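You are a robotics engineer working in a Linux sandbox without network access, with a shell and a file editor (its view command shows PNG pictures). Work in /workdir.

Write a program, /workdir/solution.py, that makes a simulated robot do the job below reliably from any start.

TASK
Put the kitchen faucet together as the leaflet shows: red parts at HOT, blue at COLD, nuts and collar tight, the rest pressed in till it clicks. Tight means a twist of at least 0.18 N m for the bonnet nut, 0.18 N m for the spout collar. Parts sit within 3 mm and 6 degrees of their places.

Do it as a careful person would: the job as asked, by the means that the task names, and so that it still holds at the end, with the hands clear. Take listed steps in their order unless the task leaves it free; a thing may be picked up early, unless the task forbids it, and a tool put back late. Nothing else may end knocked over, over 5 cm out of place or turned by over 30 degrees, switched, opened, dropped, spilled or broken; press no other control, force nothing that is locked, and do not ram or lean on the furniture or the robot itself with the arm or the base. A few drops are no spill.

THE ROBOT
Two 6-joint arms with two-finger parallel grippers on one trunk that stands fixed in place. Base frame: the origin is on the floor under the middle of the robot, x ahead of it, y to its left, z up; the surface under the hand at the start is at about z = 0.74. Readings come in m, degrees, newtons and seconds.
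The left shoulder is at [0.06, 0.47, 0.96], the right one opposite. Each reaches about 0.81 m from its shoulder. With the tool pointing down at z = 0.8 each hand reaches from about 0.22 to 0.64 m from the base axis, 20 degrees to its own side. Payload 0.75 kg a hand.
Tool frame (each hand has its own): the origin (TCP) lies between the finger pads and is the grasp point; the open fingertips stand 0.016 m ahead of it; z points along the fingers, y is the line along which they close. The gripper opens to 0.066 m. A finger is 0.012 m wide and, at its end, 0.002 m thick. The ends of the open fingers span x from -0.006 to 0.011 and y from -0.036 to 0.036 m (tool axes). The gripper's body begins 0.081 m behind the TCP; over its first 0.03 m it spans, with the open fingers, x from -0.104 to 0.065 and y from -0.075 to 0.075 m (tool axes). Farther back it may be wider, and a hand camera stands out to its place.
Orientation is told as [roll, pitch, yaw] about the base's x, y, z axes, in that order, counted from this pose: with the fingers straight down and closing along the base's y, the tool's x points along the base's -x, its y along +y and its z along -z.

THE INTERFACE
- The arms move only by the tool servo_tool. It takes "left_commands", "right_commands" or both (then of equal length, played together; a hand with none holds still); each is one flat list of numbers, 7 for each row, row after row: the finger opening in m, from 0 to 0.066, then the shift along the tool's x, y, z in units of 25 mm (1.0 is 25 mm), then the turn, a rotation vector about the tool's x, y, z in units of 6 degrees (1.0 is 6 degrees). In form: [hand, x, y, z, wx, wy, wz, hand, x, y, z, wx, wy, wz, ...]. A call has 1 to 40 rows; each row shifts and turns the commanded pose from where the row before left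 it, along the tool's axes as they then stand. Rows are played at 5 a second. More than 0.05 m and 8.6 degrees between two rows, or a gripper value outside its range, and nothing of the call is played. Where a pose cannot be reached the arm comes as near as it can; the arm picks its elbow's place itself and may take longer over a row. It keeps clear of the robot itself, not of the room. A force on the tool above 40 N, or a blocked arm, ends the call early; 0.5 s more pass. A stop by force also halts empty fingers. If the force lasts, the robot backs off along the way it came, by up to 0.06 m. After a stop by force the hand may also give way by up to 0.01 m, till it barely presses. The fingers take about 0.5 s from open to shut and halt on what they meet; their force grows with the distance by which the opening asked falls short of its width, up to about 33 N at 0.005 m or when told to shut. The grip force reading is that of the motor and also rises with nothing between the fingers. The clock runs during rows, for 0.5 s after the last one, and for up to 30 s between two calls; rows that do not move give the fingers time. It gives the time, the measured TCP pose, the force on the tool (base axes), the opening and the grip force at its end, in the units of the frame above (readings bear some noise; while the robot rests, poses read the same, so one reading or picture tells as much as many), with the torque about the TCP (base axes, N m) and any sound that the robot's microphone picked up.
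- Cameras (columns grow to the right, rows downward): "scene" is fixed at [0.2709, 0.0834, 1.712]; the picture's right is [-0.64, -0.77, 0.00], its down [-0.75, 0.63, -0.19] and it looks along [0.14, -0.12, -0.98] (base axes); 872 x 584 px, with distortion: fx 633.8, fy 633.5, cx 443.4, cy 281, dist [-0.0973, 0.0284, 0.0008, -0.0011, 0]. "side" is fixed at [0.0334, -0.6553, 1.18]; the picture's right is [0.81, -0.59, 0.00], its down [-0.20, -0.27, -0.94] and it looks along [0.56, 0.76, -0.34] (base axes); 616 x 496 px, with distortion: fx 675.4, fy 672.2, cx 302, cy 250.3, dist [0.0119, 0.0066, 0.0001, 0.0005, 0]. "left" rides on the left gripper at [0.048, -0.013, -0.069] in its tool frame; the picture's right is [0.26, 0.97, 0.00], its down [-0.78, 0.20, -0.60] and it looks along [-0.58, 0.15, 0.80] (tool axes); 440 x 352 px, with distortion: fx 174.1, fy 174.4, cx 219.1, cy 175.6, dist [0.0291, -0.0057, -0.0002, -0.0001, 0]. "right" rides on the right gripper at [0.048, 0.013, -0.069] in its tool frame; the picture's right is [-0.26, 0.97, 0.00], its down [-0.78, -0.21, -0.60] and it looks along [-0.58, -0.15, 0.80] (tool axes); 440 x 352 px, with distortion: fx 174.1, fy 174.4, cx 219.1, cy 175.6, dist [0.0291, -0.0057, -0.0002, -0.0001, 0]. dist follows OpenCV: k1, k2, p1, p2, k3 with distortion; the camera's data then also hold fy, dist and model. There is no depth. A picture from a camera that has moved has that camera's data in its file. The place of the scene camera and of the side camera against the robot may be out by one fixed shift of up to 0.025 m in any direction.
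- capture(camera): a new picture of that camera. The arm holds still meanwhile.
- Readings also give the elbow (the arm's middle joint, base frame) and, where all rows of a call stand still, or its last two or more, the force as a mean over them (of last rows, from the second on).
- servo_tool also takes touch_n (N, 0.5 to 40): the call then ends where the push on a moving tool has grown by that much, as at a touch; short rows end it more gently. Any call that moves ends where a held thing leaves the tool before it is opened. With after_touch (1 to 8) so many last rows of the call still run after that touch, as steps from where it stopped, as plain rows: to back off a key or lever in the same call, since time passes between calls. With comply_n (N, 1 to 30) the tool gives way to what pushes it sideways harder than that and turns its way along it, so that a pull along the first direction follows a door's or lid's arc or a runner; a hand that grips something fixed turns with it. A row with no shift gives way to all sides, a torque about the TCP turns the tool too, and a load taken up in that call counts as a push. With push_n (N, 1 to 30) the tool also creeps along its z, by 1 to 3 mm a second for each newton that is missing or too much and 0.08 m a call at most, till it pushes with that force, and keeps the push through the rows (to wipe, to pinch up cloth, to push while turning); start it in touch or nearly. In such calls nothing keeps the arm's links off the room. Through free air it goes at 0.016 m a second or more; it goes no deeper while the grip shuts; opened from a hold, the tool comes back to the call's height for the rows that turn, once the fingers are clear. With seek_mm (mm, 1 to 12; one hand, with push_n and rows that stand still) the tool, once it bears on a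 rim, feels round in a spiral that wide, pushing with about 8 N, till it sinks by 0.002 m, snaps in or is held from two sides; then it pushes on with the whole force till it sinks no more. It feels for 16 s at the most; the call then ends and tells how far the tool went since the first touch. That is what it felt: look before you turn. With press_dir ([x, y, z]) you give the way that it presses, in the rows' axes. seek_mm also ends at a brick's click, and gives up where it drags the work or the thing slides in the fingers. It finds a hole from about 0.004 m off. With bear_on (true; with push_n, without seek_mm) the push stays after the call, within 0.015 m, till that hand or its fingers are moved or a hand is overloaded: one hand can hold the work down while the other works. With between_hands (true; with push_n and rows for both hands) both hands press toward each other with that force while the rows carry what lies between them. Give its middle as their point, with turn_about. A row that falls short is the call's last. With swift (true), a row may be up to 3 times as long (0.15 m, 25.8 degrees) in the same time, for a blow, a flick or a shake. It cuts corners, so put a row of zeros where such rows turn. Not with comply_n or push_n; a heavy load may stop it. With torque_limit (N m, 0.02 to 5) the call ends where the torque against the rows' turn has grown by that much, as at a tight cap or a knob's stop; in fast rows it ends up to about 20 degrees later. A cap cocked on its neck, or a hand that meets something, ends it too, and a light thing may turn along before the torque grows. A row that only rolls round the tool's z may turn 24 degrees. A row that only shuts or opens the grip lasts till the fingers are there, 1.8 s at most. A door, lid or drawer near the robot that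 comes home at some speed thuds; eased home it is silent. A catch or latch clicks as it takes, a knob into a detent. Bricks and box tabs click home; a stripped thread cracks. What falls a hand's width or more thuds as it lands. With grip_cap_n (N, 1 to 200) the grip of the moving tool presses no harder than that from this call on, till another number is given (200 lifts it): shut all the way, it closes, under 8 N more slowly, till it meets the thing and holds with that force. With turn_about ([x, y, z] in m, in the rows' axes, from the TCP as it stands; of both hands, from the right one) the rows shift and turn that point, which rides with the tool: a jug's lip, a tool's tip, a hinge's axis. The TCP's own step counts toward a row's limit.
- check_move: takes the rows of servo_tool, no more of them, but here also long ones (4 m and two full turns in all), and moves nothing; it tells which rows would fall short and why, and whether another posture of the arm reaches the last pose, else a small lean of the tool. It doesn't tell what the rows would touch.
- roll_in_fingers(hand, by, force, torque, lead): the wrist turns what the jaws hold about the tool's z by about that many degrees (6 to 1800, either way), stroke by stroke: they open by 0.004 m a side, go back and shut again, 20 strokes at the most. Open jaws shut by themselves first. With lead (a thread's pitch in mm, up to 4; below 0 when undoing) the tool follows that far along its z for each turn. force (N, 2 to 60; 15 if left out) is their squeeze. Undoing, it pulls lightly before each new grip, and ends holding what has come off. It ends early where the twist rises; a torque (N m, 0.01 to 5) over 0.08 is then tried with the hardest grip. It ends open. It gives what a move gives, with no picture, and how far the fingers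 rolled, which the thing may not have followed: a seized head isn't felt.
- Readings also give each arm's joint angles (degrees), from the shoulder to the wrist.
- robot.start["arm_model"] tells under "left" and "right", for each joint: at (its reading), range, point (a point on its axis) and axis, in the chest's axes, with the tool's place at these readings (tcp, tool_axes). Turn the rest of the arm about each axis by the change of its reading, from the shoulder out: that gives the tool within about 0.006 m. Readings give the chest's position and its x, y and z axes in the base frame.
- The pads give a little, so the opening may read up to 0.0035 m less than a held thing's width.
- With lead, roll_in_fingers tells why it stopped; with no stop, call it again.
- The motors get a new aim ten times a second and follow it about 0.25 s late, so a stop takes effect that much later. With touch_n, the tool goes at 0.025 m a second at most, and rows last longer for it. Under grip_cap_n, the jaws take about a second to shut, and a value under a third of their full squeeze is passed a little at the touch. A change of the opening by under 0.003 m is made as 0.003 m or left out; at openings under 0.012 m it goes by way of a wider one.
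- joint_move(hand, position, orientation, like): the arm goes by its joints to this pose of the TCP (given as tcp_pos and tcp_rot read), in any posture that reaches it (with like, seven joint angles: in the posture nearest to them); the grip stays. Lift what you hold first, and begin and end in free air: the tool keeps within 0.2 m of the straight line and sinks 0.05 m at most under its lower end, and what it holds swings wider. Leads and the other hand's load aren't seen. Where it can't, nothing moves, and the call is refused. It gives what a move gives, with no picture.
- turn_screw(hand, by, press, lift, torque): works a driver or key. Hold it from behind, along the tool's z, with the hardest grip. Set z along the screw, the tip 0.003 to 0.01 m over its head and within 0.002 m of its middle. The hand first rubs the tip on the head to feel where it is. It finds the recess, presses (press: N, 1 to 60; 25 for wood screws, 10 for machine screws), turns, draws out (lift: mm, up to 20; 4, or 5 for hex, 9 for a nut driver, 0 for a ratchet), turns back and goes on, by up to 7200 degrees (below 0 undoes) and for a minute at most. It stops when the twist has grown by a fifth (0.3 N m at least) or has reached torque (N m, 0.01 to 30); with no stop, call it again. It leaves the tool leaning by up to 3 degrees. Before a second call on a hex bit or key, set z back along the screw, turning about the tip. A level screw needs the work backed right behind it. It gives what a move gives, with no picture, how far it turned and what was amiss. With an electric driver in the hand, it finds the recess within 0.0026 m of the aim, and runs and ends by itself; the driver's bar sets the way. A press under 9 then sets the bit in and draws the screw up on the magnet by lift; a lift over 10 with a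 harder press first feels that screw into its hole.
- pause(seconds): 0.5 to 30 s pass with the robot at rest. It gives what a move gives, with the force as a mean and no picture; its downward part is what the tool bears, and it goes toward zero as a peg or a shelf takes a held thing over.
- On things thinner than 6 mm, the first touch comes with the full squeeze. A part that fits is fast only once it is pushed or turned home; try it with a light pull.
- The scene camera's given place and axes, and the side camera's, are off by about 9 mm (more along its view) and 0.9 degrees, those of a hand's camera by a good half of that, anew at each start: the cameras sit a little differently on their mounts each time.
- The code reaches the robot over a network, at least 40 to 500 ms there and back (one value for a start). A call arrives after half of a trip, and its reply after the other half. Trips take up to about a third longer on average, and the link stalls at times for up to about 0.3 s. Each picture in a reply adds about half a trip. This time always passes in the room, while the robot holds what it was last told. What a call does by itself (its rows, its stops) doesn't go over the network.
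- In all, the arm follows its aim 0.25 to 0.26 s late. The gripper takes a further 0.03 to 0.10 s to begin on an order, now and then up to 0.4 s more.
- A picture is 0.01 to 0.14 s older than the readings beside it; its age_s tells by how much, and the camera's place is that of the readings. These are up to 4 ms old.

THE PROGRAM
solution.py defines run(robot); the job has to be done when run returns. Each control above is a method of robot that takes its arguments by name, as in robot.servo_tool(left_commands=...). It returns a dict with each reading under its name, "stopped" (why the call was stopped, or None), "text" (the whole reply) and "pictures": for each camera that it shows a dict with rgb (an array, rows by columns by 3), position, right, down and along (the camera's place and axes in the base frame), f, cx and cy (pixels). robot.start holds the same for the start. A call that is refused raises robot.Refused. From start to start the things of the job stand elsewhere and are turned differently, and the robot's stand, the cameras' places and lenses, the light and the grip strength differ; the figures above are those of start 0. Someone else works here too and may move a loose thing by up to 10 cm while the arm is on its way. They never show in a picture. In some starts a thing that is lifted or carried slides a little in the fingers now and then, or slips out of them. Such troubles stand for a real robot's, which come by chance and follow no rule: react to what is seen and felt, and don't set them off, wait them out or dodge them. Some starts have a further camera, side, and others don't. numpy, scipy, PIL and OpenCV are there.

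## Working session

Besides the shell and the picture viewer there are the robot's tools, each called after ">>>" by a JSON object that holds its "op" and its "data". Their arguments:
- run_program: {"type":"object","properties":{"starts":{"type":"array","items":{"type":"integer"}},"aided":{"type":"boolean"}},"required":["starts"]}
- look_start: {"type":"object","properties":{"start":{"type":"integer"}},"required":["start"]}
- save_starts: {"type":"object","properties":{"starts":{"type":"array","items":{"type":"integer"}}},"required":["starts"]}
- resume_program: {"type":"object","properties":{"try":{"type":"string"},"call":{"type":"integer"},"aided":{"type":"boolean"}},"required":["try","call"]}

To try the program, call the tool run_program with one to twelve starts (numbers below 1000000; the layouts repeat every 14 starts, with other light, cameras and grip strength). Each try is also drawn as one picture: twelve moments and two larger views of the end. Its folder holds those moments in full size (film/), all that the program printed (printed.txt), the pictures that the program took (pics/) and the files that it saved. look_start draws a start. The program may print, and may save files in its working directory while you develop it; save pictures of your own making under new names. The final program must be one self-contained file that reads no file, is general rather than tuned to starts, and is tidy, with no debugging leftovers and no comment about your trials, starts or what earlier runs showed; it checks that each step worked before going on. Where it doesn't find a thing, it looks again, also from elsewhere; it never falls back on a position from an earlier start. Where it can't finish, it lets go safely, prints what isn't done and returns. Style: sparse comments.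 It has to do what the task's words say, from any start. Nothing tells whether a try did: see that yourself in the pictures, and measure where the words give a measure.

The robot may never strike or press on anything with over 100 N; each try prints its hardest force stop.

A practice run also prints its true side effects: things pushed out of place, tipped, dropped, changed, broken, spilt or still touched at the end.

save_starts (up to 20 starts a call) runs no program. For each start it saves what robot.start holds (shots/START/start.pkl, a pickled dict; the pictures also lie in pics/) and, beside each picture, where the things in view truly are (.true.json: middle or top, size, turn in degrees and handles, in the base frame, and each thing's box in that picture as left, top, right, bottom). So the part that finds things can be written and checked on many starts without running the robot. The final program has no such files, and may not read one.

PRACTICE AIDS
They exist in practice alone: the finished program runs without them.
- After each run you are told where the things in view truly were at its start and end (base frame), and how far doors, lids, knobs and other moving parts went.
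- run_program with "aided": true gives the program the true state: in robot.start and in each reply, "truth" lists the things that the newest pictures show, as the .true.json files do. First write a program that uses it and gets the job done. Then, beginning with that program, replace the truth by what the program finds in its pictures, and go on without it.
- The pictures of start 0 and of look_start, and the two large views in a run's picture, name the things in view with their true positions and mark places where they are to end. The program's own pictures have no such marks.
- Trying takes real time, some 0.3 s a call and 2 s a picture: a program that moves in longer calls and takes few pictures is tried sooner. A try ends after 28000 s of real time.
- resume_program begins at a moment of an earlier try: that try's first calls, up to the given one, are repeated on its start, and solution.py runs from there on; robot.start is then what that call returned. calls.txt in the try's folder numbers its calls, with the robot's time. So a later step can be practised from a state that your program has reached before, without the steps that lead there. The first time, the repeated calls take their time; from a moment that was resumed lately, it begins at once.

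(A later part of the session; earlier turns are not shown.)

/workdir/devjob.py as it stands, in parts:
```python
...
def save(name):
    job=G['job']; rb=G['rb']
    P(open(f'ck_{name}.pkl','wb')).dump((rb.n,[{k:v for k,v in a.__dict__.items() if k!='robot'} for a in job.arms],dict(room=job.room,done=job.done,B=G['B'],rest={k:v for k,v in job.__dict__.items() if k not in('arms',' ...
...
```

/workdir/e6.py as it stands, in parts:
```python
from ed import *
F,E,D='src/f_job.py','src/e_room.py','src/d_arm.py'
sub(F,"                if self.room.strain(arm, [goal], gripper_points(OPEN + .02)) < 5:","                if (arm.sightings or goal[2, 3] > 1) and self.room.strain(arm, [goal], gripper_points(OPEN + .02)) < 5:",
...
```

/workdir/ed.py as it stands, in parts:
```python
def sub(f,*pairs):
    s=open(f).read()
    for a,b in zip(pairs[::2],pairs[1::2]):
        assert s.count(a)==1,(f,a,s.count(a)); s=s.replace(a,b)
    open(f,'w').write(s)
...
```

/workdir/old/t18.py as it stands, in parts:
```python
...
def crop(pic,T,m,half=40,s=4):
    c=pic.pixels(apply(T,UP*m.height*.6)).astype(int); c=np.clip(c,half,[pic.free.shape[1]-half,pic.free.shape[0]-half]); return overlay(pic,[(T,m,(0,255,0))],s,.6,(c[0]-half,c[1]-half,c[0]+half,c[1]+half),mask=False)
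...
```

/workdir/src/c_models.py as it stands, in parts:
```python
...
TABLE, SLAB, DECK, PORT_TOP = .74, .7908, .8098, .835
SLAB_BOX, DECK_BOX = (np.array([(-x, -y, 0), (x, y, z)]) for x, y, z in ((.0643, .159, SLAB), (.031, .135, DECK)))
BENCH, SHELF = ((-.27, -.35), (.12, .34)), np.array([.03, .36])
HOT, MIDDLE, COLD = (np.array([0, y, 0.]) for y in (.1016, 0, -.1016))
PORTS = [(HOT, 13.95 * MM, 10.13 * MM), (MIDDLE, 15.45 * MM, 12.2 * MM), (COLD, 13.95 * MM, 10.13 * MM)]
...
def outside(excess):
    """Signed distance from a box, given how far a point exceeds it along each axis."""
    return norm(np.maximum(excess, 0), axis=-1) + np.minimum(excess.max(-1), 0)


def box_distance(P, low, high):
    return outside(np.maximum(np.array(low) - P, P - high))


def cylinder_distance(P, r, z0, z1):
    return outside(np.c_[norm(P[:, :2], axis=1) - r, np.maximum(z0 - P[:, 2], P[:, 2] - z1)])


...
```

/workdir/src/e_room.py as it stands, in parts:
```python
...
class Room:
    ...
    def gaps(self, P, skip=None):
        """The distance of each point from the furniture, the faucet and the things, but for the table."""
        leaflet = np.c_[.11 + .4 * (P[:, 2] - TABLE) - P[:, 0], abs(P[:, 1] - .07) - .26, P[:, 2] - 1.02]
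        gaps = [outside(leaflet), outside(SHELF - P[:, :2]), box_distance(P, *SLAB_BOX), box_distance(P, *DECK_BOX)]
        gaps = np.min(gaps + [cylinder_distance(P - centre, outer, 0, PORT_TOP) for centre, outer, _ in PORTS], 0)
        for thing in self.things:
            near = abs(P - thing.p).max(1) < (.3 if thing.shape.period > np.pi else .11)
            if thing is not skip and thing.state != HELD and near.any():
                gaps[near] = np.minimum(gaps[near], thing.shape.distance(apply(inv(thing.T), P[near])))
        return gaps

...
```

```bash
cd /workdir && cat devjob.py stub.sh build.sh o.sh t109.py ed.py; cat dev.py | head -80
```

```text
from dev import *
import json,functools
from PIL import Image
NAMES={'red valve cartridge':RED_CARTRIDGE,'blue valve cartridge':BLUE_CARTRIDGE,'red index button':RED_BUTTON,'blue index button':BLUE_BUTTON,'bonnet nut':NUT,'spout collar':COLLAR,'cross handle':HANDLE,'spout bushing':BUSHING,'spout board':SPOUT_BOARD,'cartridge board':CARTRIDGE_BOARD,'gooseneck spout':SPOUT}
class DevStop(Exception): pass
G=dict(job=None,rb=None,B=None,pics=[],depth=0)
def true_base(arms):
    l,r=[apply(pose(a.errors[:3])@a.base,a.points[1]) for a in arms]; d=l-r
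    return upright((l+r)/2*[1,1,0],np.arctan2(d[1],d[0])-np.pi/2)@pose([-.06,0,0])
def f1(x): return '['+' '.join(f'{v:.1f}' for v in np.ravel(x))+']'
def yawof(T): return np.degrees(logm(T[:3,:3])[2])
def tiltof(T): return np.degrees(np.arccos(np.clip(T[2,2],-1,1)))
def tru(shape,p):
    rb=G['rb']; B=G['B'] if G['B'] is not None else true_base(G['job'].arms)
    c=[t for t in rb.truth or [] if NAMES.get(t['name']) is shape]
    if not c: return ''
    pos=lambda t:apply(B@upright([*t['centre'][:2],t['foot_top_z'][0]],(t['yaw']+90)*DEG),[.0565*(shape is SPOUT),0,0])
    if c[0]['tilt']>20 and len(c)==1: return f"| true centre {f1(apply(B,c[0]['centre'])*1000)} tilt {c[0]['tilt']}"
    t=min(c,key=lambda t:norm(pos(t)-p))
    return f"| true-est {f1((pos(t)-p)*1000)} yaw {t['yaw']+90:.0f} tilt {t['tilt']}"
def log(*a): rb=G['rb']; say(rb.n,f't{rb.time:.0f}',*a)
def state(a): return f"{a.side[0]} F{f1(a.force)} Mz {a.torque[2]:.2f} w {a.width*1000:.1f}"
def partstate(a):
    T=a.tool@a.held; port=min((HOT,MIDDLE,COLD),key=lambda c:norm((T[:3,3]-c)[:2]))+PORT_TOP*UP
    return f"foot{f1((T[:3,3]-port)*1000)} tilt{f1(np.degrees(T[:2,2]))}"+(f" yaw {yawof(T):.1f}" if a.thing.shape.period else '')
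def hook(cls,name,after=None,before=None):
    f=getattr(cls,name)
    @functools.wraps(f)
    def g(*a,**k):
        if G['rb'] is None: return f(*a,**k)
        c=before(*a,**k) if before else None
        r=f(*a,**k)
        if after: after(r,c,*a,**k)
        return r
    setattr(cls,name,g)
_read=Arm.read
def read_more(a,reply):
    _read(a,reply); get=lambda n:np.array(reply[f"{a.side}_{n}"],float)
    a.squeeze=float(get("gripper_force")); a.force=a.base[:3,:3]@get("mean force" if f"{a.side}_mean force" in reply else "force"); a.reply=reply
Arm.read=read_more
def note(pic,L):
    if G['pics']: G['pics'][-1]['L']+=L
def a_look(pic,c,a): G['pics'].append(dict(n=G['rb'].n,side=a.side,T=pic.T,eye=a.eye,w=a.width,L=[],tag='',q=a.q,held=a.held if a.thing else None)); 
hook(Arm,'look',a_look)
def a_reg(ok,T0,a,pic,model=None):
    P=next(P for P in G['pics'][::-1] if P['q'] is pic.q or (P['q']==pic.q).all()); P['T']=pic.T; P['ok']=ok; G['reg']='reg'+(f1((untwist(inv(T0)@pic.T)*S6)[:3]) if ok else '-')
hook(Arm,'register',a_reg,lambda a,pic,model=None:pic.T)
def shname(s): return next(k for k,v in SHAPES.items() if v is s)
def mark(tag,*L):
    P=G['pics'][-1]; P['tag']=tag; P['L']+=[(shname(s),T) for s,T in L]
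_fu=fit_upright
def b_loc(job,a,th,wide=False): G['fits']=[]; return th.T
def a_loc(d,T0,job,a,th,wide=False):
    f=min(G["fits"],key=lambda f:norm((f.T@th.stance.rest-th.T)[:3,3])); mark('locate',(th.shape,th.T))
    log('  locate',G['reg'],f'q {f.quality:.2f} s {f.support:.0f} alt',f1([10*g.quality for g in G['fits'] if norm(g.T-f.T)>.004 and g.quality>.25]),'d',f1((untwist(inv(T0)@th.T)*S6)[[0,1,5]]),tru(th.shape,th.p))
import lib
def fit_upright_logged(*a):
    f=_fu(*a); G.setdefault('fits',[]).append(f); return f
lib.__dict__['fit_upright']=fit_upright_logged
hook(Job,'locate',a_loc,b_loc)
def a_insp(f,h0,job,a,w=None):
    T=a.tool@a.held; f=G['last_fit']
    for P in G['pics'][-1-bool(w):]: P['tag']='inspect'; P['L'].append((shname(BARE_SPOUT if a.thing.shape is SPOUT else a.thing.shape),T))
    log('  inspect'+'-SLID'*bool(norm((inv(G['g0'])@a.gripped)[:2,2:])>1e-6),G['reg'],f'q {f.quality:.2f} s {f.support:.0f} d',f1((np.r_[apply(a.held,RECIPES[a.thing.shape].grip*UP)-apply(h0,RECIPES[a.thing.shape].grip*UP),logm(a.held[:3,:3]@h0[:3,:3].T)])*S6),f'w {a.width*1000:.1f}',partstate(a),tru(a.thing.shape,T[:3,3]))
hook(Job,'inspect',a_insp,lambda job,a,w=None:(G.__setitem__('g0',a.gripped),a.held)[1])
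hook(Arm,'seek',lambda r,c,a:log('   SEEK',str(G['rb'].log[-2][-1]['stopped'])[30:70],state(a),partstate(a),a.sounds))
def a_find(path,t0,rm):
    if len(rm.nodes)>2 or not path: log('  way',rm.arm.side[0],len(path),'rows',len(rm.nodes),'nodes',len(rm.edges),'edges',f'{time.process_time()-t0:.1f}s','toll',f'{rm.toll(path).max():.1f}' if path else '-')
hook(Roadmap,'find',a_find,lambda rm:time.process_time())
_search=search
def search_logged(*a,**k):
    G['last_fit']=f=_search(*a,**k); return f
lib.__dict__['search']=search_logged
def a_check(r,c,job,a,th,port): mark('check',(th.shape,th.T)); log('  CHECK',th.shape.name,G['reg'],f'rise {(r if r is not None else np.nan)*1000:.1f} q {G["last_fit"].quality:.2f} yaw {yawof(th.T):.1f}',tru(th.shape,port+UP*(PORT_TOP+RECIPES[th.shape].home)))
hook(Job,'check',a_check)
def b_pick(job,a,th,g):
    T=th.T@g; log(' pick',a.side,th.shape.name,f1(th.p*1000),f'az {np.degrees(np.arctan2(-T[1,1]*0-T[0,1],T[1,1])):.0f} lean {np.degrees(np.arccos(-T[2,2])):.0f} strain {job.room.strain(a,[T],gripper_points(RECIPES[th.shape].opening),th):.1f}')
hook(Job,'pick',None,b_pick)
hook(Arm,'jump',None,lambda a,q:log('   STOP',str(a.reply['stopped'])[:110],a.reply.get('heard') or '') if a.reply.get('stopped') and 'sank' not in str(a.reply['stopped']) else None)
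hook(Job,'set_down',lambda r,c,job,a,s,st:log(' set down'),lambda job,a,s,st:log(' set_down',f1(s*1000),'tilt',round(st.tilt/DEG)))
hook(Job,'berth',lambda r,c,*a,**k:G.__setitem__('berth',r))
hook(Job,'strokes',lambda r,c,*a:log('  strokes',r[0].side,np.degrees(r[1]).round(),np.degrees(r[2][[0,-1]]).round()))
lib.__dict__['print']=lambda *a:log('TROUBLE',*[str(x)[:200] for x in a]) if G['rb'] else print(*a)
def a_follow(r,c,a,path,load=None,tip=None,**k):
    if load is not None and a.thing and norm((a.tool@a.held)[:2,3]*[1,0])<.01 and abs((a.tool@a.held)[1,3])<.12: log(f'   push {norm(a.load):.0f}',state(a),partstate(a),a.reply.get('heard') or '')
    elif load is not None and not a.thing and a.opening==0: G.setdefault('mz',[]).append(f"{a.torque[2]*100:.0f}"+(a.reply.get('heard') or '')); G['last']=state(a)
    elif G.get('mz'): log('   stroke',' '.join(G.pop('mz')),G['last'])
    elif a.reply.get('heard'): log('   heard',a.reply['heard'])
hook(Arm,'follow',a_follow)
hook(Arm,'follow',lambda r,c,a,path,load=None,tip=None,**k:G.setdefault('moves',[]).append(dict(n=G['rb'].n,side=a.side,q0=c[0],aim0=c[1],goal=path[-1],prev=path[-2] if len(path)>1 else c[0],rows=len(path),aim=a.aim,q=a.q,rub=a.rub,heft=a.heft(a.q),load=load is not None,held=a.thing.shape.name if a.thing else '',w=a.width)),lambda a,*x,**k:(a.q,a.aim))
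hook(Arm,'grip',lambda r,c,a,o,**k:log('  grip',state(a),a.squeeze,a.reply.get('heard') or '') if o==0 and k.get('grip_cap_n')==200 else None)
def a_stock(r,c,room,pics):
    job=G['job']; rb=G['rb']
    log('stock',len(pics),'pics:',', '.join(f"{t.shape.name} {f1(t.p*1000)}"+(f" TILT {tiltof(t.T):.0f}" if t.toppled else '') for t in room.things if t.state!=FITTED))
    if G['B'] is not None and rb.truth:
        seen={(t['name'],tuple(t['centre'][:2])):t for l in rb.log[-36:] for t in l[-1].get('truth') or []}
        log('TRUTH',', '.join(f"{t['name']} {f1(apply(G['B'],t['centre'])*1000)} t{t['tilt']}" for t in seen.values() if t['name'] in NAMES))
        G['stocks']=G.get('stocks',0)+1
        if G['stocks']>G.get('most',8): G['stocks']=0; raise DevStop('dev: enough surveys')
    if G['B'] is None and rb.truth:
        B=true_base(job.arms); seen={(t['name'],tuple(t['centre'][:2])):t for l in rb.log[-40:] for t in l[-1].get('truth') or []}; P=[];Q=[]
        for t in seen.values():
            sh=NAMES.get(t['name'])
            for th in room.things:
                if th.shape is sh and isinstance(sh,Part) and sh is not SPOUT and norm((apply(B,t['centre'])-th.p)[:2])<.02: P.append(t['centre'][:2]); Q.append(th.p[:2])
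        P,Q=np.array(P),np.array(Q); z=lambda X:(X-X.mean(0))@[1,1j]; ang=np.angle((z(Q)*z(P).conj()).sum()); R=expm(UP*ang); G['B']=pose(np.r_[Q.mean(0),0]-R@np.r_[P.mean(0),0],R); log('B',f1(G['B'][:3,3]*1000),np.degrees(ang).round(1))
hook(Room,'take_stock',a_stock)
def save(name):
    job=G['job']; rb=G['rb']
    P(open(f'ck_{name}.pkl','wb')).dump((rb.n,[{k:v for k,v in a.__dict__.items() if k!='robot'} for a in job.arms],dict(room=job.room,done=job.done,B=G['B'],rest={k:v for k,v in job.__dict__.items() if k not in('arms','room','done','arm','faults','robot')})))
def b_build(job,shape,port): G['stocks']=0; save(job.done); log('STEP',job.done,shape.name,f'cpu {time.process_time():.0f}')
def load(path,rb):
    arms,ex=restore(path,rb); job=Job.__new__(Job); job.__dict__.update(ex.get('rest',{})); job.arm=None; job.robot=rb; job.arms,job.room,job.done=arms,ex['room'],ex['done']; G['B']=ex['B']
    job.faults=(Trouble,getattr(rb,'Refused',Trouble)); job.__dict__.setdefault('surveys',1); job.room.__dict__.setdefault('astray',{})
    for a in arms:
        a.__dict__.setdefault('failures',[])
        if isinstance(a.sightings,list): a.sightings={tuple(q):(s,w) for q,s,w in a.sightings}
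    for t in job.room.things: t.__dict__.setdefault('state',FITTED if t.__dict__.get('fitted') else LOOSE); t.__dict__.setdefault('home',False); t.__dict__.setdefault('doubtful',False); t.__dict__.setdefault('stance',t.shape); t.__dict__.setdefault('toppled',False)
    return job
def final():
    rb=G['rb']
    if not rb.truth: return
    T={}
    for c in('scene','left','right'):
        for t in rb.capture(camera=c).get('truth') or []: T[t['name'],tuple(t['centre'])]=t
    rb.truth=list(T.values()); bad=[]
    for sh,port in STEPS:
        s=tru(sh,port+UP*(PORT_TOP+RECIPES[sh].home)); say('FINAL',sh.name,s)
def dump():
    pickle.dump(G.pop('moves',[]),open('moves.pkl','wb')); pickle.dump(G['pics'],open('pics.pkl','wb')); pickle.dump([(n,name,{a:b for a,b in k.items() if not a.endswith('commands')},r) for n,name,k,r in G['rb'].log],open('log.pkl','wb'))
def driver(ck=None,upto=len(STEPS),only=None,prep=None,most=8):
    G['most']=most
    def run(robot):
        rb=Proxy(robot); LOG[0]=None; G.update(rb=rb,B=None,pics=[]); t0=time.process_time()
        try:
            if ck:
                job=G['job']=load(ck,rb)
                for a in job.arms: a.read(robot.start) if a.side+'_tcp_pos' in robot.start else None
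            else:
                job=G['job']=Job(rb); job.begin()
            try:
                for i in range(job.done,upto):
                    if prep: prep(job,i)
                    if only is None or i in only: b_build(job,*STEPS[i]); job.persist(STEPS[i][0].name,job.build,*STEPS[i])
                    job.done+=1
                save(job.done)
            except (Trouble,robot.Refused,DevStop) as t: log('GAVE UP',t); print('GAVE UP',t)
            job.leave(); final(); log('END done',job.done,f'cpu {time.process_time()-t0:.0f}'); print('done',job.done)
        except Exception: say(traceback.format_exc()); print(traceback.format_exc()[-500:])
        finally: dump()
    return run
def picture(run,d):
    f=d['file']; j=json.load(open(f+'.json')); j=j.get('camera',j); j['rgb']=np.array(Image.open(f+'.png').convert('RGB')); p=Picture(j); p.T=d['T']
    for h in gripper_hulls(d['w']): p.cover(apply(inv(d['eye']),h))
    return p

def pictures(run):
    import glob
    D=pickle.load(open(f'/workdir/runs/{run}/pics.pkl','rb'))
    F=sorted((f[:-5] for f in glob.glob(f'/workdir/runs/{run}/pics/*.json') if f.endswith(('left.json','right.json')) and not os.path.basename(f).startswith('000')),key=lambda f:int(os.path.basename(f).split('_')[0]))
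    if not glob.glob(f'/workdir/runs/{run}/pics/000*'): F=next(F[k:] for k in (0,1,2) if all(f.endswith(d['side']) for d,f in zip(D,F[k:])))
    for d,f in zip(D,F): d['file']=f; assert f.endswith(d['side']),(d['n'],f)
    return D

def shift(job,shape,spot,k=0):
    th=[t for t in job.room.things if t.shape is shape and t.state==LOOSE][k]; spot=np.array([*spot,TABLE])
    s,arm,grasp=job.plan(th,spot,shape); log('DEV shift',shape.name,s)
    if arm and job.pick(arm,th,grasp): job.set_down(arm,spot,shape)
hook(Job,'tamp',lambda r,c,job,th,port:log('  tamped',r),lambda job,th,port:log(' TAMP'))
hook(Descent,'push',lambda r,c,d,z,force=0:None if d.arm.thing else log(f'   tamp {force}',state(d.arm),f'level {d.level*1000:.1f}',d.arm.sounds))
hook(Job,'overhead',lambda r,c,job:(G.setdefault('scenes',[]).append((G['rb'].n,r.T if r else None)),None if r else log('  no overhead')))
def a_exam(r,c,job,th):
    for P in G['pics'][c:]: P['tag']='examine'; P['L'].append((shname(th.stance),th.T@inv(th.stance.rest)))
    log('  EXAMINE',th.shape.name,len(G['pics'])-c,'views -> stance',round(th.stance.tilt/DEG),'tilt',round(tiltof(th.T)),f1(th.p*1000),tru(th.shape,th.p))
hook(Job,'examine',a_exam,lambda job,th:len(G['pics']))

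def revive(ck,shape,prep=None,upto=len(STEPS)):
    """Goes on from a moment of an unaided try, with the calibration of an aided one."""
    def p(job,i):
        if not G.get('revived'):
            G['revived']=1
            for a in job.arms: a.opening=a.width if a.width>.01 else .04; a.jump(a.q)
            if shape: next(t for t in job.room.things if t.shape is shape and t.state==LOOSE).state=LOST
            if prep: prep(job)
    G['revived']=0
    return driver(ck,upto,prep=p,most=4)

def seated_handle(job):
    a=job.arms[1]; th=next(t for t in job.room.things if t.shape is HANDLE and t.state==LOOSE); r=RECIPES[HANDLE]
    th.lay(upright(COLD+(PORT_TOP+r.rest)*UP),HANDLE); th.state,th.home=SEATED,False; job.arm=a
    a.held=inv(backed(a.tool,-.03))@th.T
def by_start(cases):
    def run(robot):
        p=np.array(robot.start['pictures']['scene']['position']) if 'scene' in robot.start.get('pictures',{}) else None
        key=open('/workdir/case.txt').read().split()
        open('/workdir/case.txt','w').write(' '.join(key[1:]))
        cases[key[0]]()(robot)
    return run
#!/bin/sh
cd /workdir && printf "import sys; sys.path.insert(0,'/workdir')\nfrom devjob import *\nrun=${2:-driver}($1)\n" > solution.py
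#!/bin/sh
cd /workdir && cat src/*.py > solution.py && python -c "import ast;ast.parse(open('solution.py').read())" && wc -l solution.py
d=$(ls -d runs/* | tail -1); [ -n "$2" ] && d=runs/$2; echo $d; sed 's/  */ /g; s/\[ /[/g; s/ \]/]/g' $d/out.txt | tail -n +${1:-1} | cut -c1-${W:-260}
from t108 import *
for run,ck,shape,c in (('048_start206','ck_1.pkl',RED_CARTRIDGE,[-.0894,.2529,.771]),('049_start205','ck_3.pkl',COLLAR,[-.0844,-.0269,.76])):
    job,D=setup(run,ck); room=job.room; th=next(t for t in room.things if t.shape is shape)
    tours=[d for d in D if not d['tag']]; g=[d for d in D if d['tag']=='examine'][:3] if shape is COLLAR else tours[64:67]
    best=room.likeliest([picture(run,d) for d in g],th,np.array(c[:2])); th.lay(best[0].T,best[1]); t0=time.process_time()
    plan=job.righting(th); print(run,f'{time.process_time()-t0:.0f}s')
    if plan:
        arm,grasp,spot,st=plan; T=th.T@grasp
        print(arm.side,'z',T[:3,2],'y',T[:3,1],'part lean',np.degrees(np.arccos(-grasp[2,2])).round(),'to',spot,st.tilt/DEG,'strain',room.strain(arm,[T],gripper_points(th.opening),th))
def sub(f,*pairs):
    s=open(f).read()
    for a,b in zip(pairs[::2],pairs[1::2]):
        assert s.count(a)==1,(f,a,s.count(a)); s=s.replace(a,b)
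    open(f,'w').write(s)
def between(f,a,b,new):
    s=open(f).read(); assert s.count(a)==1,(a,s.count(a)); i=s.index(a); j=s.index(b,i+1) if b else len(s); open(f,'w').write(s[:i]+new+s[j:])
from lib import *
import os,traceback
class Proxy:
    def __init__(s,robot): s._r=robot; s.start=robot.start; s.Refused=robot.Refused; s.n=0; s.log=[]; s.truth=robot.start.get('truth'); s.time=0
    def __getattr__(s,name):
        def f(**k):
            s.n+=1
            r=getattr(s._r,name)(**k)
            if r.get('truth'): s.truth=r['truth']
            s.time=r.get('time',s.time)
            s.log.append((s.n,name,k,{a:b for a,b in r.items() if a not in('pictures',)}))
            return r
        return f
LOG=[None]
def say(*a):
    if LOG[0] is None: LOG[0]=open('out.txt','w')
    print(*a,file=LOG[0],flush=True)
def extras(r): return {k:str(v)[:110] for k,v in r.items() if not k.startswith(('left_','right_','chest','text','truth','pictures','time','stops so','stopped in')) and 'joints allow' not in k and v is not None}
def show(a,tag='',goal=None):
    T=a.tool; say(a.robot.n,f't{a.robot.time:.0f}',tag,a.side[0],'p',(T[:3,3]*1000).round(1) if goal is None else (a.miss(goal)*S6).round(1),'F',a.force.round(1),'M',a.torque.round(2),'w',round(a.width*1000,1),a.squeeze,'lag',np.degrees(a.q-a.aim).round(1),extras(a.reply) or '')
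SHAPES={k:v for k,v in globals().items() if isinstance(v,(Part,Board))}
SHAPES.update({f'{k}{s.tilt/DEG:.0f}'+'b'*(i==2 and v is HANDLE):s for k,v in list(SHAPES.items()) for i,s in enumerate(STANCES.get(v,[])) if s is not v})
SHAPES['HELD_SPOUT']=BARE_SPOUT
class P(pickle.Pickler):
    def persistent_id(s,o): return next((k for k,v in SHAPES.items() if v is o),None)
class U(pickle.Unpickler):
    def persistent_load(s,k): return SHAPES[k]
    def find_class(s,m,n):
        if n in('Proxy','Robot') or m=='__main__': return type('Stub',(),{})
        return super().find_class(m,n)
def checkpoint(name,arms,**extra):
    rb=arms[0].robot
    P(open(f'ck_{name}.pkl','wb')).dump((rb.n,[{k:v for k,v in a.__dict__.items() if k!='robot'} for a in arms],extra)); say('CHECKPOINT',name,rb.n)
def restore(path,rb):
    n,ds,extra=U(open(path,'rb')).load(); rb.n=n; arms=[]
    for d in ds: a=Arm.__new__(Arm); a.__dict__.update(d); a.robot=rb; arms.append(a); a.__dict__.setdefault('load',np.zeros(6))
    return arms,extra
SHOTS=[]
def keep(pic,a,tag,**k): SHOTS.append(dict(tag=tag,side=a.side if a else None,pic=slim(pic),tool=a.tool if a else None,eye=a.eye if a else None,w=a.width if a else None,truth=a.robot.truth if a else None,**k))
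def slim(pic): d=dict(pic.__dict__); d.pop('known',0); d['rgb']=d['rgb'].astype(np.float16); d['free']=d['free'].copy(); return d
def fat(d): p=Picture.__new__(Picture); p.__dict__.update(d); p.rgb=p.rgb.astype(np.float32); return p
def shots(run):
    S=pickle.load(open(f'/workdir/runs/{run}/shots.pkl','rb'))
    for s in S: s['pic']=fat(s['pic'])
    return S
def harness(f):
    def run(robot):
        rb=Proxy(robot); LOG[0]=None; SHOTS.clear()
        try: f(rb)
        except Exception: say(traceback.format_exc()); print(traceback.format_exc()[-600:])
        finally: pickle.dump(SHOTS,open('shots.pkl','wb')); pickle.dump(rb.log,open('log.pkl','wb'))
    return run
```

```bash
cd /workdir && cp -r src old/src_050 && ls runs | tail -30 | tr '\n' ' ' && for s in 200 201 202 203 204 205 206 207 208 209 210 211; do echo == $s; cut -c1-170 runs/045_start$s/printed.txt | head -6; done; nproc; cat t108.py
```

```text
044_start111 044_start112 044_start113 044_start114 044_start115 044_start116 044_start117 044_start118 044_start119 044_start120 045_start200 045_start201 045_start202 045_start203 045_start204 045_start205 045_start206 045_start207 045_start208 045_start209 045_start210 045_start211 046_start201 046_start204 046_start205 046_start206 047_start201 048_start206 049_start205 050_start204 == 200
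red cartridge: the red cartridge isn't in its place
blue cartridge: the blue cartridge isn't in its place
spout collar: stopped in row 2 (left hand): the force on the tool passed its limit at 40 N (the readings are from after the stop); the commanded pose is now the measured 
The faucet is together.
== 201
red cartridge: stopped in row 5 (left hand): the held thing left the tool; the commanded pose is now the measured one
red cartridge: no red cartridge in sight
red cartridge: no red cartridge in sight
red cartridge: no red cartridge in sight
red cartridge: no red cartridge in sight
red cartridge: no red cartridge in sight
== 202
The faucet is together.
== 203
bonnet nut: the bonnet nut isn't in its place
The faucet is together.
== 204
cross handle: stopped in row 5 (right hand): the held thing left the tool; the commanded pose is now the measured one
The faucet is together.
== 205
spout collar: stopped in row 10 (left hand): the held thing left the tool; the commanded pose is now the measured one
spout collar: no spout collar in sight
spout collar: no spout collar in sight
spout collar: no spout collar in sight
spout collar: no spout collar in sight
spout collar: no spout collar in sight
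== 206
red cartridge: stopped in row 4 (left hand): the held thing left the tool; the commanded pose is now the measured one
red cartridge: no red cartridge in sight
red cartridge: no red cartridge in sight
red cartridge: no red cartridge in sight
red cartridge: no red cartridge in sight
red cartridge: no red cartridge in sight
== 207
The faucet is together.
== 208
The faucet is together.
== 209
spout: the spout isn't in its place
spout: the cross handle isn't in its place
The faucet is together.
== 210
cross handle: the cross handle isn't in its place
The faucet is together.
== 211
The faucet is together.
2
from devjob import *
import devjob
class RB: n=0; Refused=Trouble
def setup(run,ck):
    job=load(f'runs/{run}/{ck}',RB()); return job,pictures(run)
if __name__=='__main__':
  for run,ck,shape,c in (('048_start206','ck_1.pkl',RED_CARTRIDGE,[-.0894,.2529,.771]),('049_start205','ck_3.pkl',COLLAR,[-.0844,-.0269,.76])):
    job,D=setup(run,ck); room=job.room; room.things=[t for t in room.things if t.shape is not shape]
    tours=[d for d in D if not d['tag']]
    groups=[tours[:16],tours[16:32]]+([[d for d in D if d['tag']=='examine'][:3]] if shape is COLLAR else [tours[64:67]])
    for g in groups:
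        pics=[picture(run,d) for d in g]; t0=time.process_time()
        fits=room.strays(pics,shape,BENCH if len(g)>3 else np.array(c[:2])+VICINITY,5)
        fits.sort(key=lambda f:-f[0].quality*f[0].support/(f[0].support+20)); print(run,len(g),f'{time.process_time()-t0:.0f}s')
        for f,s in fits[:5]:
            T=f.T@s.rest; print(f'   q {f.quality:.2f} s {f.support:.0f} stance {s.tilt/DEG:.0f} tilt {tiltof(T):.0f} dir {bearing(T[:3,2])/DEG:.0f}',f1((apply(T,shape.height/2*UP)-c)*1000))
```

```bash
cd /workdir && grep -h -i "STOP " runs/0[34]*/out.txt | cut -c1-200 | sed 's/^[0-9]* t[0-9]* *//' | cut -c1-60 | sort | uniq -c | sort -rn | head -20; sed -n 78,90p runs/045_start201/calls.txt | cut -c1-300
```

```text
      6 STOP stopped in row 3 (left hand): the force on the tool pas
      4 STOP stopped in row 5 (right hand): the held thing left the 
      3 STOP stopped in row 5 (left hand): the held thing left the t
      2 STOP stopped in row 3 (right hand): the force on the tool pa
      2 STOP stopped in row 3 (left hand): the held thing left the t
      2 STOP stopped in row 17 (left hand): the arm was blocked (han
      1 STOP stopped in row 6 (right hand): the held thing left the 
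      1 STOP stopped in row 5 (left hand): the arm was blocked (hand
      1 STOP stopped in row 4 (left hand): the force on the tool pas
      1 STOP stopped in row 3 (right hand): the held thing left the 
      1 STOP stopped in row 2 (right hand): the force on the tool pa
      1 STOP stopped in row 2 (left hand): the force on the tool pas
      1 STOP stopped in row 10 (right hand): the held thing left the
78 174.3 s servo_tool
79 174.3 s capture
80 177.5 s servo_tool
81 178.3 s joint_move
82 179.5 s servo_tool
83 181.7 s servo_tool
84 184.8 s servo_tool
85 184.9 s capture
86 189.2 s servo_tool
87 189.3 s capture
88 195.9 s servo_tool
89 196.0 s capture
90 199.4 s servo_tool
```

```bash
cd /workdir && ls start0/pics runs/049_start205/pics | head -30; python - <<'E'
from PIL import Image
a=Image.open('start0/pics/000_side.png'); print(a.size)
E
grep -h -B4 "held thing left" runs/0[34]*/out.txt | cut -c1-190 | sed 's/  */ /g' | grep -v "way " | head -90
```

```text
runs/049_start205/pics:
223_left.json
223_left.png
225_left.json
225_left.png
228_left.json
228_left.png
230_left.json
230_left.png
232_left.json
232_left.png
234_left.json
234_left.png
236_left.json
236_left.png
238_left.json
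238_left.png
242_right.json
242_right.png
244_right.json
244_right.png
246_right.json
246_right.png
248_right.json
248_right.png
250_right.json
250_right.png
253_right.json
253_right.png
255_right.json
(616, 496)
117 t228 locate reg[0.1 0.3 -0.0] q 0.79 s 106 alt [1.4 1.0] d [-1.2 -0.2 -0.0] | true-est [-1.1 -0.1 -0.1] yaw 1 tilt 0
120 t231 locate reg- q 0.73 s 99 alt [] d [-0.3 0.1 -0.0] | true-est [-0.8 -0.2 -0.1] yaw 1 tilt 0
125 t236 locate reg- q 0.55 s 74 alt [] d [-0.1 -0.0 -0.0] | true-est [-0.7 -0.2 -0.1] yaw 1 tilt 0
126 t239 STOP stopped in row 3 (left hand): the held thing left the tool; the commanded pose is now the measured one 
127 t240 TROUBLE blue cartridge: stopped in row 3 (left hand): the held thing left the tool; the commanded pose is now the measured one
--
835 t1371 locate reg[-0.2 0.1 0.3] q 0.57 s 78 alt [2.2 1.9] d [0.1 1.2 -3.7] | true-est [0.2 -0.7 -0.2] yaw 25 tilt 0
837 t1372 locate reg[-0.1 0.0 0.1] q 0.52 s 69 alt [] d [0.3 -0.3 -0.6] | true-est [-0.2 -0.5 -0.1] yaw 25 tilt 0
839 t1374 locate reg- q 0.45 s 60 alt [] d [-0.3 0.0 1.3] | true-est [0.0 -0.4 -0.2] yaw 25 tilt 0
841 t1378 grip r F[-2.9 -3.9 3.2] Mz 0.00 w 27.5 32.0 
842 t1380 STOP stopped in row 5 (right hand): the held thing left the tool; the commanded pose is now the measured one 
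843 t1381 TROUBLE cross handle: stopped in row 5 (right hand): the held thing left the tool; the commanded pose is now the measured one
--
843 t1467 locate reg[0.3 -0.4 -0.0] q 0.58 s 81 alt [] d [-0.6 0.5 1.5] | true-est [0.5 0.3 0.0] yaw -16 tilt 0
845 t1468 locate reg[-0.1 0.1 0.1] q 0.50 s 68 alt [] d [0.1 -0.2 -0.1] | true-est [0.3 0.3 0.0] yaw -16 tilt 0
851 t1474 locate reg[0.1 -0.1 -0.1] q 0.46 s 63 alt [] d [-0.1 0.4 -0.1] | true-est [0.8 0.3 0.0] yaw -16 tilt 0
853 t1478 grip r F[2.6 3.2 -0.0] Mz 0.03 w 25.6 31.6 
854 t1480 STOP stopped in row 5 (right hand): the held thing left the tool; the commanded pose is now the measured one 
855 t1481 TROUBLE cross handle: stopped in row 5 (right hand): the held thing left the tool; the commanded pose is now the measured one
--
104 t218 pick left red cartridge [-156.3 280.9 740.2] az -30 lean 10 strain 0.1
106 t221 locate reg[-0.1 -0.0 -0.0] q 0.59 s 78 alt [1.1 1.4] d [0.5 -0.4 0.0] | true-est [-2.1 -0.1 3.7] yaw -14 tilt 0
108 t223 locate reg- q 0.58 s 76 alt [] d [-0.1 -0.1 0.0] | true-est [-2.0 0.0 3.7] yaw -14 tilt 0
110 t225 locate reg[0.0 -0.0 0.0] q 0.51 s 66 alt [] d [-0.0 0.2 0.0] | true-est [-1.9 -0.2 3.6] yaw -14 tilt 0
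111 t228 STOP stopped in row 3 (left hand): the held thing left the tool; the commanded pose is now the measured one 
112 t229 TROUBLE red cartridge: stopped in row 3 (left hand): the held thing left the tool; the commanded pose is now the measured one
--
784 t1367 push 12 r F[3.3 3.8 9.4] Mz -0.12 w 17.0 foot[-1.0 -3.1 -27.2] tilt[0.2 0.2] yaw 0.0 
785 t1368 push 16 r F[9.4 8.3 13.5] Mz 0.09 w 17.0 foot[-1.2 -3.2 -27.7] tilt[0.2 0.3] yaw 0.1 
786 t1369 push 20 r F[9.4 9.2 17.8] Mz -0.11 w 17.4 foot[-1.7 -3.1 -28.1] tilt[0.3 0.2] yaw 0.2 
787 t1371 push 24 r F[1.7 1.2 18.7] Mz -0.16 w 17.4 foot[-4.7 -7.2 -35.1] tilt[1.4 1.0] yaw 0.2 
788 t1372 STOP stopped in row 3 (right hand): the held thing left the tool; the commanded pose is now the measured one snap
--
464 t857 locate reg- q 0.73 s 84 alt [] d [-0.1 -0.2 0.0] | true-est [0.0 0.0 -0.2] yaw 31 tilt 0
466 t859 locate reg- q 0.70 s 81 alt [] d [-0.3 -0.1 -0.0] | true-est [0.3 0.1 -0.2] yaw 31 tilt 0
471 t864 locate reg- q 0.70 s 80 alt [] d [0.2 0.1 -0.0] | true-est [0.1 -0.1 -0.2] yaw 31 tilt 0
473 t868 grip r F[3.0 8.3 -0.1] Mz 0.08 w 37.2 31.7 
474 t871 STOP stopped in row 5 (right hand): the held thing left the tool; the commanded pose is now the measured one 
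475 t872 TROUBLE bonnet nut: stopped in row 5 (right hand): the held thing left the tool; the commanded pose is now the measured one
--
693 t1207 locate reg- q 0.61 s 83 alt [6.0 3.9] d [0.3 0.1 -0.2] | true-est [0.1 0.1 0.0] yaw -28 tilt 0
695 t1209 locate reg- q 0.50 s 65 alt [] d [-0.0 -0.3 -0.6] | true-est [-0.1 0.2 0.0] yaw -28 tilt 0
701 t1215 locate reg- q 0.53 s 69 alt [] d [0.2 0.3 -0.6] | true-est [0.1 -0.1 0.1] yaw -28 tilt 0
703 t1218 grip l F[4.0 -6.4 0.1] Mz -0.08 w 26.2 30.5 
704 t1221 STOP stopped in row 5 (left hand): the held thing left the tool; the commanded pose is now the measured one 
705 t1222 TROUBLE spout: stopped in row 5 (left hand): the held thing left the tool; the commanded pose is now the measured one
--
693 t1207 locate reg- q 0.60 s 81 alt [5.8 3.7] d [0.3 -0.1 -0.8] | true-est [-0.1 0.2 0.1] yaw -28 tilt 0
695 t1209 locate reg- q 0.46 s 60 alt [] d [-0.3 0.0 0.3] | true-est [0.1 0.5 0.1] yaw -28 tilt 0
697 t1211 locate reg- q 0.56 s 73 alt [] d [0.6 0.5 -0.0] | true-est [0.2 -0.3 0.1] yaw -28 tilt 0
699 t1214 grip l F[-0.8 2.6 2.6] Mz -0.09 w 25.8 31.5 
701 t1218 STOP stopped in row 5 (left hand): the held thing left the tool; the commanded pose is now the measured one 
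702 t1219 TROUBLE spout: stopped in row 5 (left hand): the held thing left the tool; the commanded pose is now the measured one
--
878 t1465 locate reg[0.0 0.2 -0.1] q 0.51 s 67 alt [] d [-0.2 -0.0 2.4] | true-est [0.1 -0.4 0.1] yaw 21 tilt 0
882 t1470 grip r F[1.5 0.7 -0.0] Mz 0.05 w 25.3 31.3 
885 t1474 inspect reg[-0.3 0.0 0.1] q 0.57 s 56 d [-0.3 -0.1 -0.2 0.3 0.2 1.7] w 25.3 foot[-208.8 -115.8 -55.8] tilt[0.1 0.5] yaw 19.8 | true-est [0.6 0.3 -0.2] yaw 21 tilt 0
886 t1478 STOP stopped in row 6 (right hand): the held thing left the tool; the commanded pose is now the measured one 
887 t1479 TROUBLE cross handle: stopped in row 6 (right hand): the held thing left the tool; the commanded pose is now the measured one
--
194 t451 locate reg- q 0.68 s 91 alt [] d [-0.3 0.2 0.0] | true-est [1.0 -0.3 -0.1] yaw -16 tilt 0
196 t456 grip r F[-1.5 -3.3 2.0] Mz 0.03 w 14.7 28.4 
199 t460 inspect reg- q 0.65 s 68 d [-1.2 0.0 -0.4 -0.2 -0.0 0.1] w 14.7 foot[-179.9 9.2 -55.0] tilt[0.2 0.2] | true-est [0.2 -0.3 -0.0] yaw -16 tilt 0
200 t464 STOP stopped in row 10 (right hand): the held thing left the tool; the commanded pose is now the measured one 
201 t465 TROUBLE blue cartridge: stopped in row 10 (right hand): the held thing left the tool; the commanded pose is now the measured one
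--
463 t814 locate reg- q 0.59 s 69 alt [] d [0.4 0.3 -0.0] | true-est [0.2 -0.8 -0.0] yaw 10 tilt 0
466 t819 grip r F[-3.1 -9.0 3.0] Mz 0.05 w 37.1 30.8 
469 t823 inspect reg- q 0.65 s 62 d [0.2 0.1 -0.1 0.0 -0.2 -0.0] w 37.1 foot[-161.0 29.3 -58.4] tilt[-0.3 0.5] | true-est [0.1 -0.0 -0.6] yaw 10 tilt 1
470 t826 STOP stopped in row 5 (right hand): the held thing left the tool; the commanded pose is now the measured one 
471 t827 TROUBLE bonnet nut: stopped in row 5 (right hand): the held thing left the tool; the commanded pose is now the measured one
--
320 t586 locate reg[0.3 -0.2 0.6] q 0.68 s 78 alt [] d [0.0 0.4 -0.0] | true-est [-0.5 -0.3 -0.1] yaw 13 tilt 0
322 t587 locate reg[-0.1 0.1 0.1] q 0.71 s 82 alt [] d [-0.0 -0.1 0.0] | true-est [-0.4 -0.2 0.0] yaw 13 tilt 0
327 t593 locate reg[0.0 0.0 -0.0] q 0.73 s 84 alt [] d [0.0 0.1 -0.0] | true-est [-0.5 -0.2 0.1] yaw 13 tilt 0
329 t597 grip l F[2.2 -1.7 -0.1] Mz -0.05 w 34.7 32.2 
331 t601 STOP stopped in row 5 (left hand): the held thing left the tool; the commanded pose is now the measured one 
332 t602 TROUBLE bonnet nut: stopped in row 5 (left hand): the held thing left the tool; the commanded pose is now the measured one
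```

View /workdir/start0/pics/000_side.png

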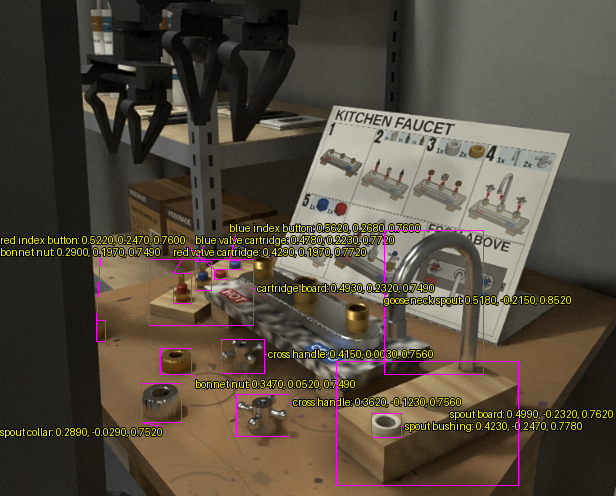

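```bash
cd /workdir && ls shots | head -50 | tr '\n' ' '; python - <<'E'
from PIL import Image
import glob
fs=sorted(glob.glob('shots/*/pics/*side.png'))[:4]; print(fs)
W=Image.new('RGB',(1500,1000))
for i,f in enumerate(fs):
    a=Image.open(f).convert('RGB'); w,h=a.size
    a=a.crop((int(w*.2),int(h*.45),int(w*.2)+375,int(h*.45)+250)).resize((750,500),Image.LANCZOS).point(lambda v:int(255*(v/255)**.55))
    W.paste(a,(750*(i%2),500*(i//2)))
W.save('v/a.png')
E
```

```text
0 1 10 11 12 13 2 3 32 4 42 43 44 45 46 47 48 49 5 50 51 52 53 54 55 56 57 58 59 6 60 61 62 63 64 65 66 67 68 69 7 70 71 72 73 74 75 76 77 78 ['shots/0/pics/000_side.png', 'shots/1/pics/000_side.png', 'shots/10/pics/000_side.png', 'shots/11/pics/000_side.png']
```

View /workdir/v/a.png

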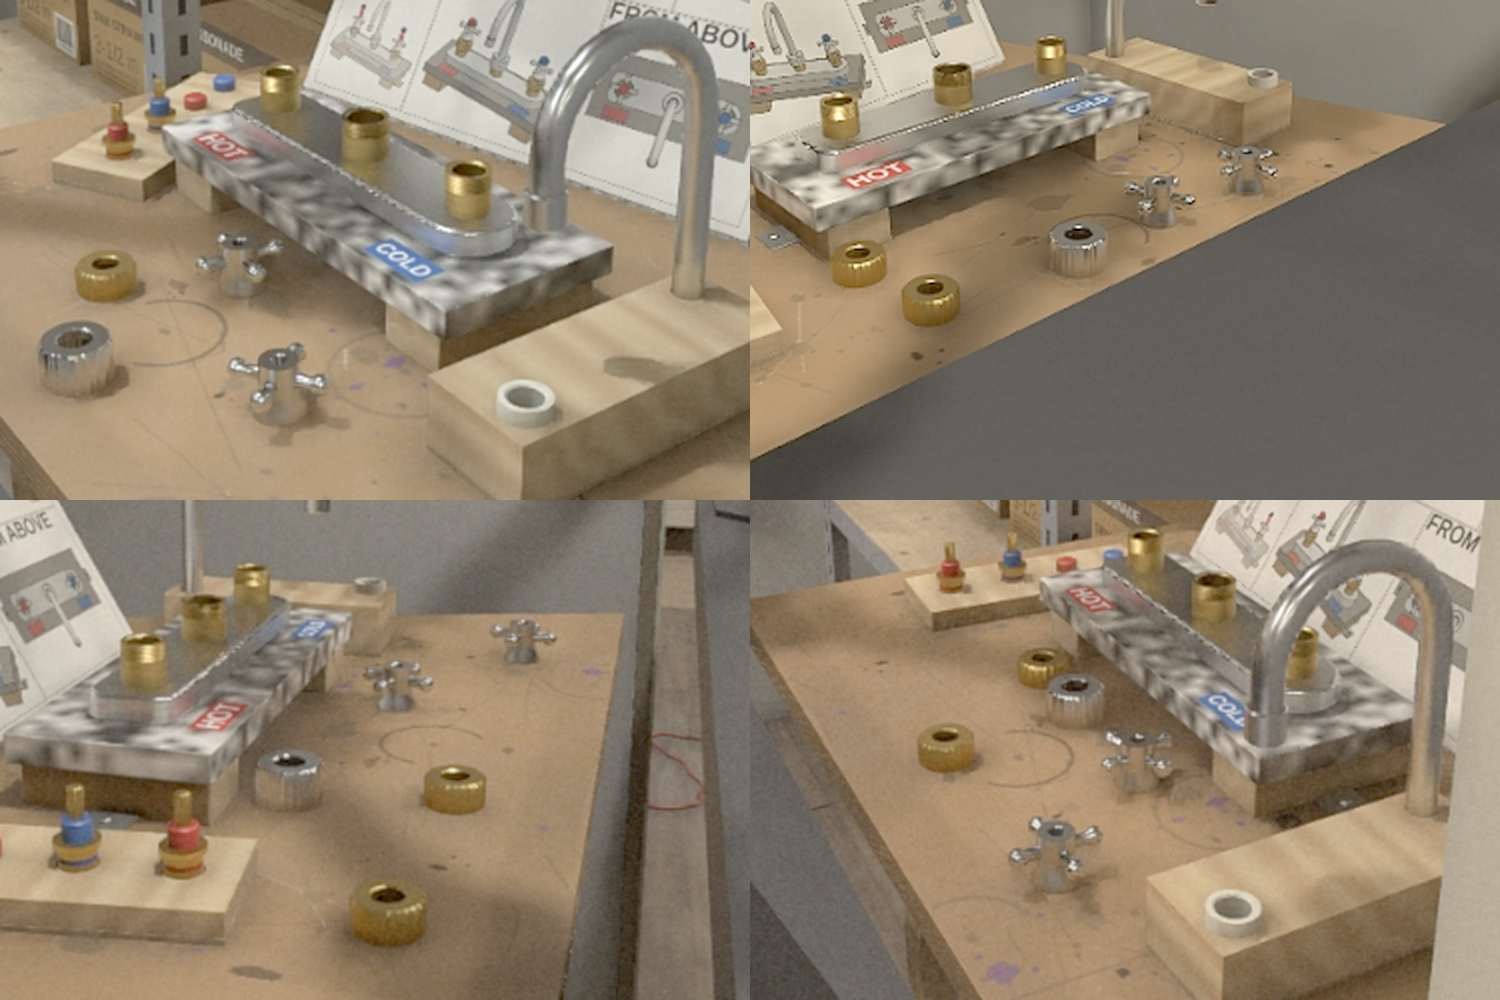

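```bash
cd /workdir && python - <<'E'
from ed import *
sub('src/c_models.py','''BENCH, SHELF =''','''TUNNEL = (-1, -.11, 0), (1, .11, SLAB - .021)  # the slab stands on two runners
BENCH, SHELF =''')
sub('src/e_room.py','''        gaps = [outside(leaflet), outside(SHELF - P[:, :2]), box_distance(P, *SLAB_BOX), box_distance(P, *DECK_BOX)]
        gaps = np.min(gaps + [cylinder_distance(P - centre, outer, 0, PORT_TOP) for centre, outer, _ in PORTS], 0)
''','''        body = [box_distance(P, *SLAB_BOX), box_distance(P, *DECK_BOX)]
        body += [cylinder_distance(P - centre, outer, 0, PORT_TOP) for centre, outer, _ in PORTS]
        gaps = np.min([outside(leaflet), outside(SHELF - P[:, :2]), np.maximum(np.min(body, 0), -box_distance(P, *TUNNEL))], 0)
''')
E
cat lib.py; python t109.py
```

```text
import glob as _g
for _f in sorted(_g.glob('/workdir/src/*.py')): exec(compile(open(_f).read(),_f,'exec'))
import pickle,sys,time
from mont import mont
np.set_printoptions(precision=2,suppress=True,linewidth=190)
S6=np.r_[[1000]*3,[1/DEG]*3]
def overlay(pic,L,s=2,gamma=.7,crop=None,mask=True):
    """L: list of (T model->camera, model, colour)"""
    im=cv2.resize((255*(np.clip(pic.rgb[...,::-1],0,255)/255.)**gamma).astype(np.uint8),None,fx=s,fy=s,interpolation=cv2.INTER_CUBIC)
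    if mask:
        cs=cv2.findContours(cv2.resize(1-pic.free,None,fx=s,fy=s,interpolation=cv2.INTER_NEAREST),cv2.RETR_LIST,cv2.CHAIN_APPROX_SIMPLE)[0]; cv2.drawContours(im,cs,-1,(255,128,0),1)
    for T,model,col in L:
        E=model(inv(T)[:3,3]); u,n,ok=pic.project(T,E)
        for p in u[ok]: cv2.circle(im,tuple(np.round(((p+.5)*s-.5)*16).astype(int).tolist()),12,col,-1,cv2.LINE_AA,4)
    if crop is not None: im=im[crop[1]*s:crop[3]*s,crop[0]*s:crop[2]*s]
    return im
048_start206 3s
left z [ 0.19 -0.4  -0.89] y [-0.88 -0.47  0.02] part lean 40.0 to [-0.21 -0.1   0.74] 0.0 strain 2.071570172318524
049_start205 1s
```

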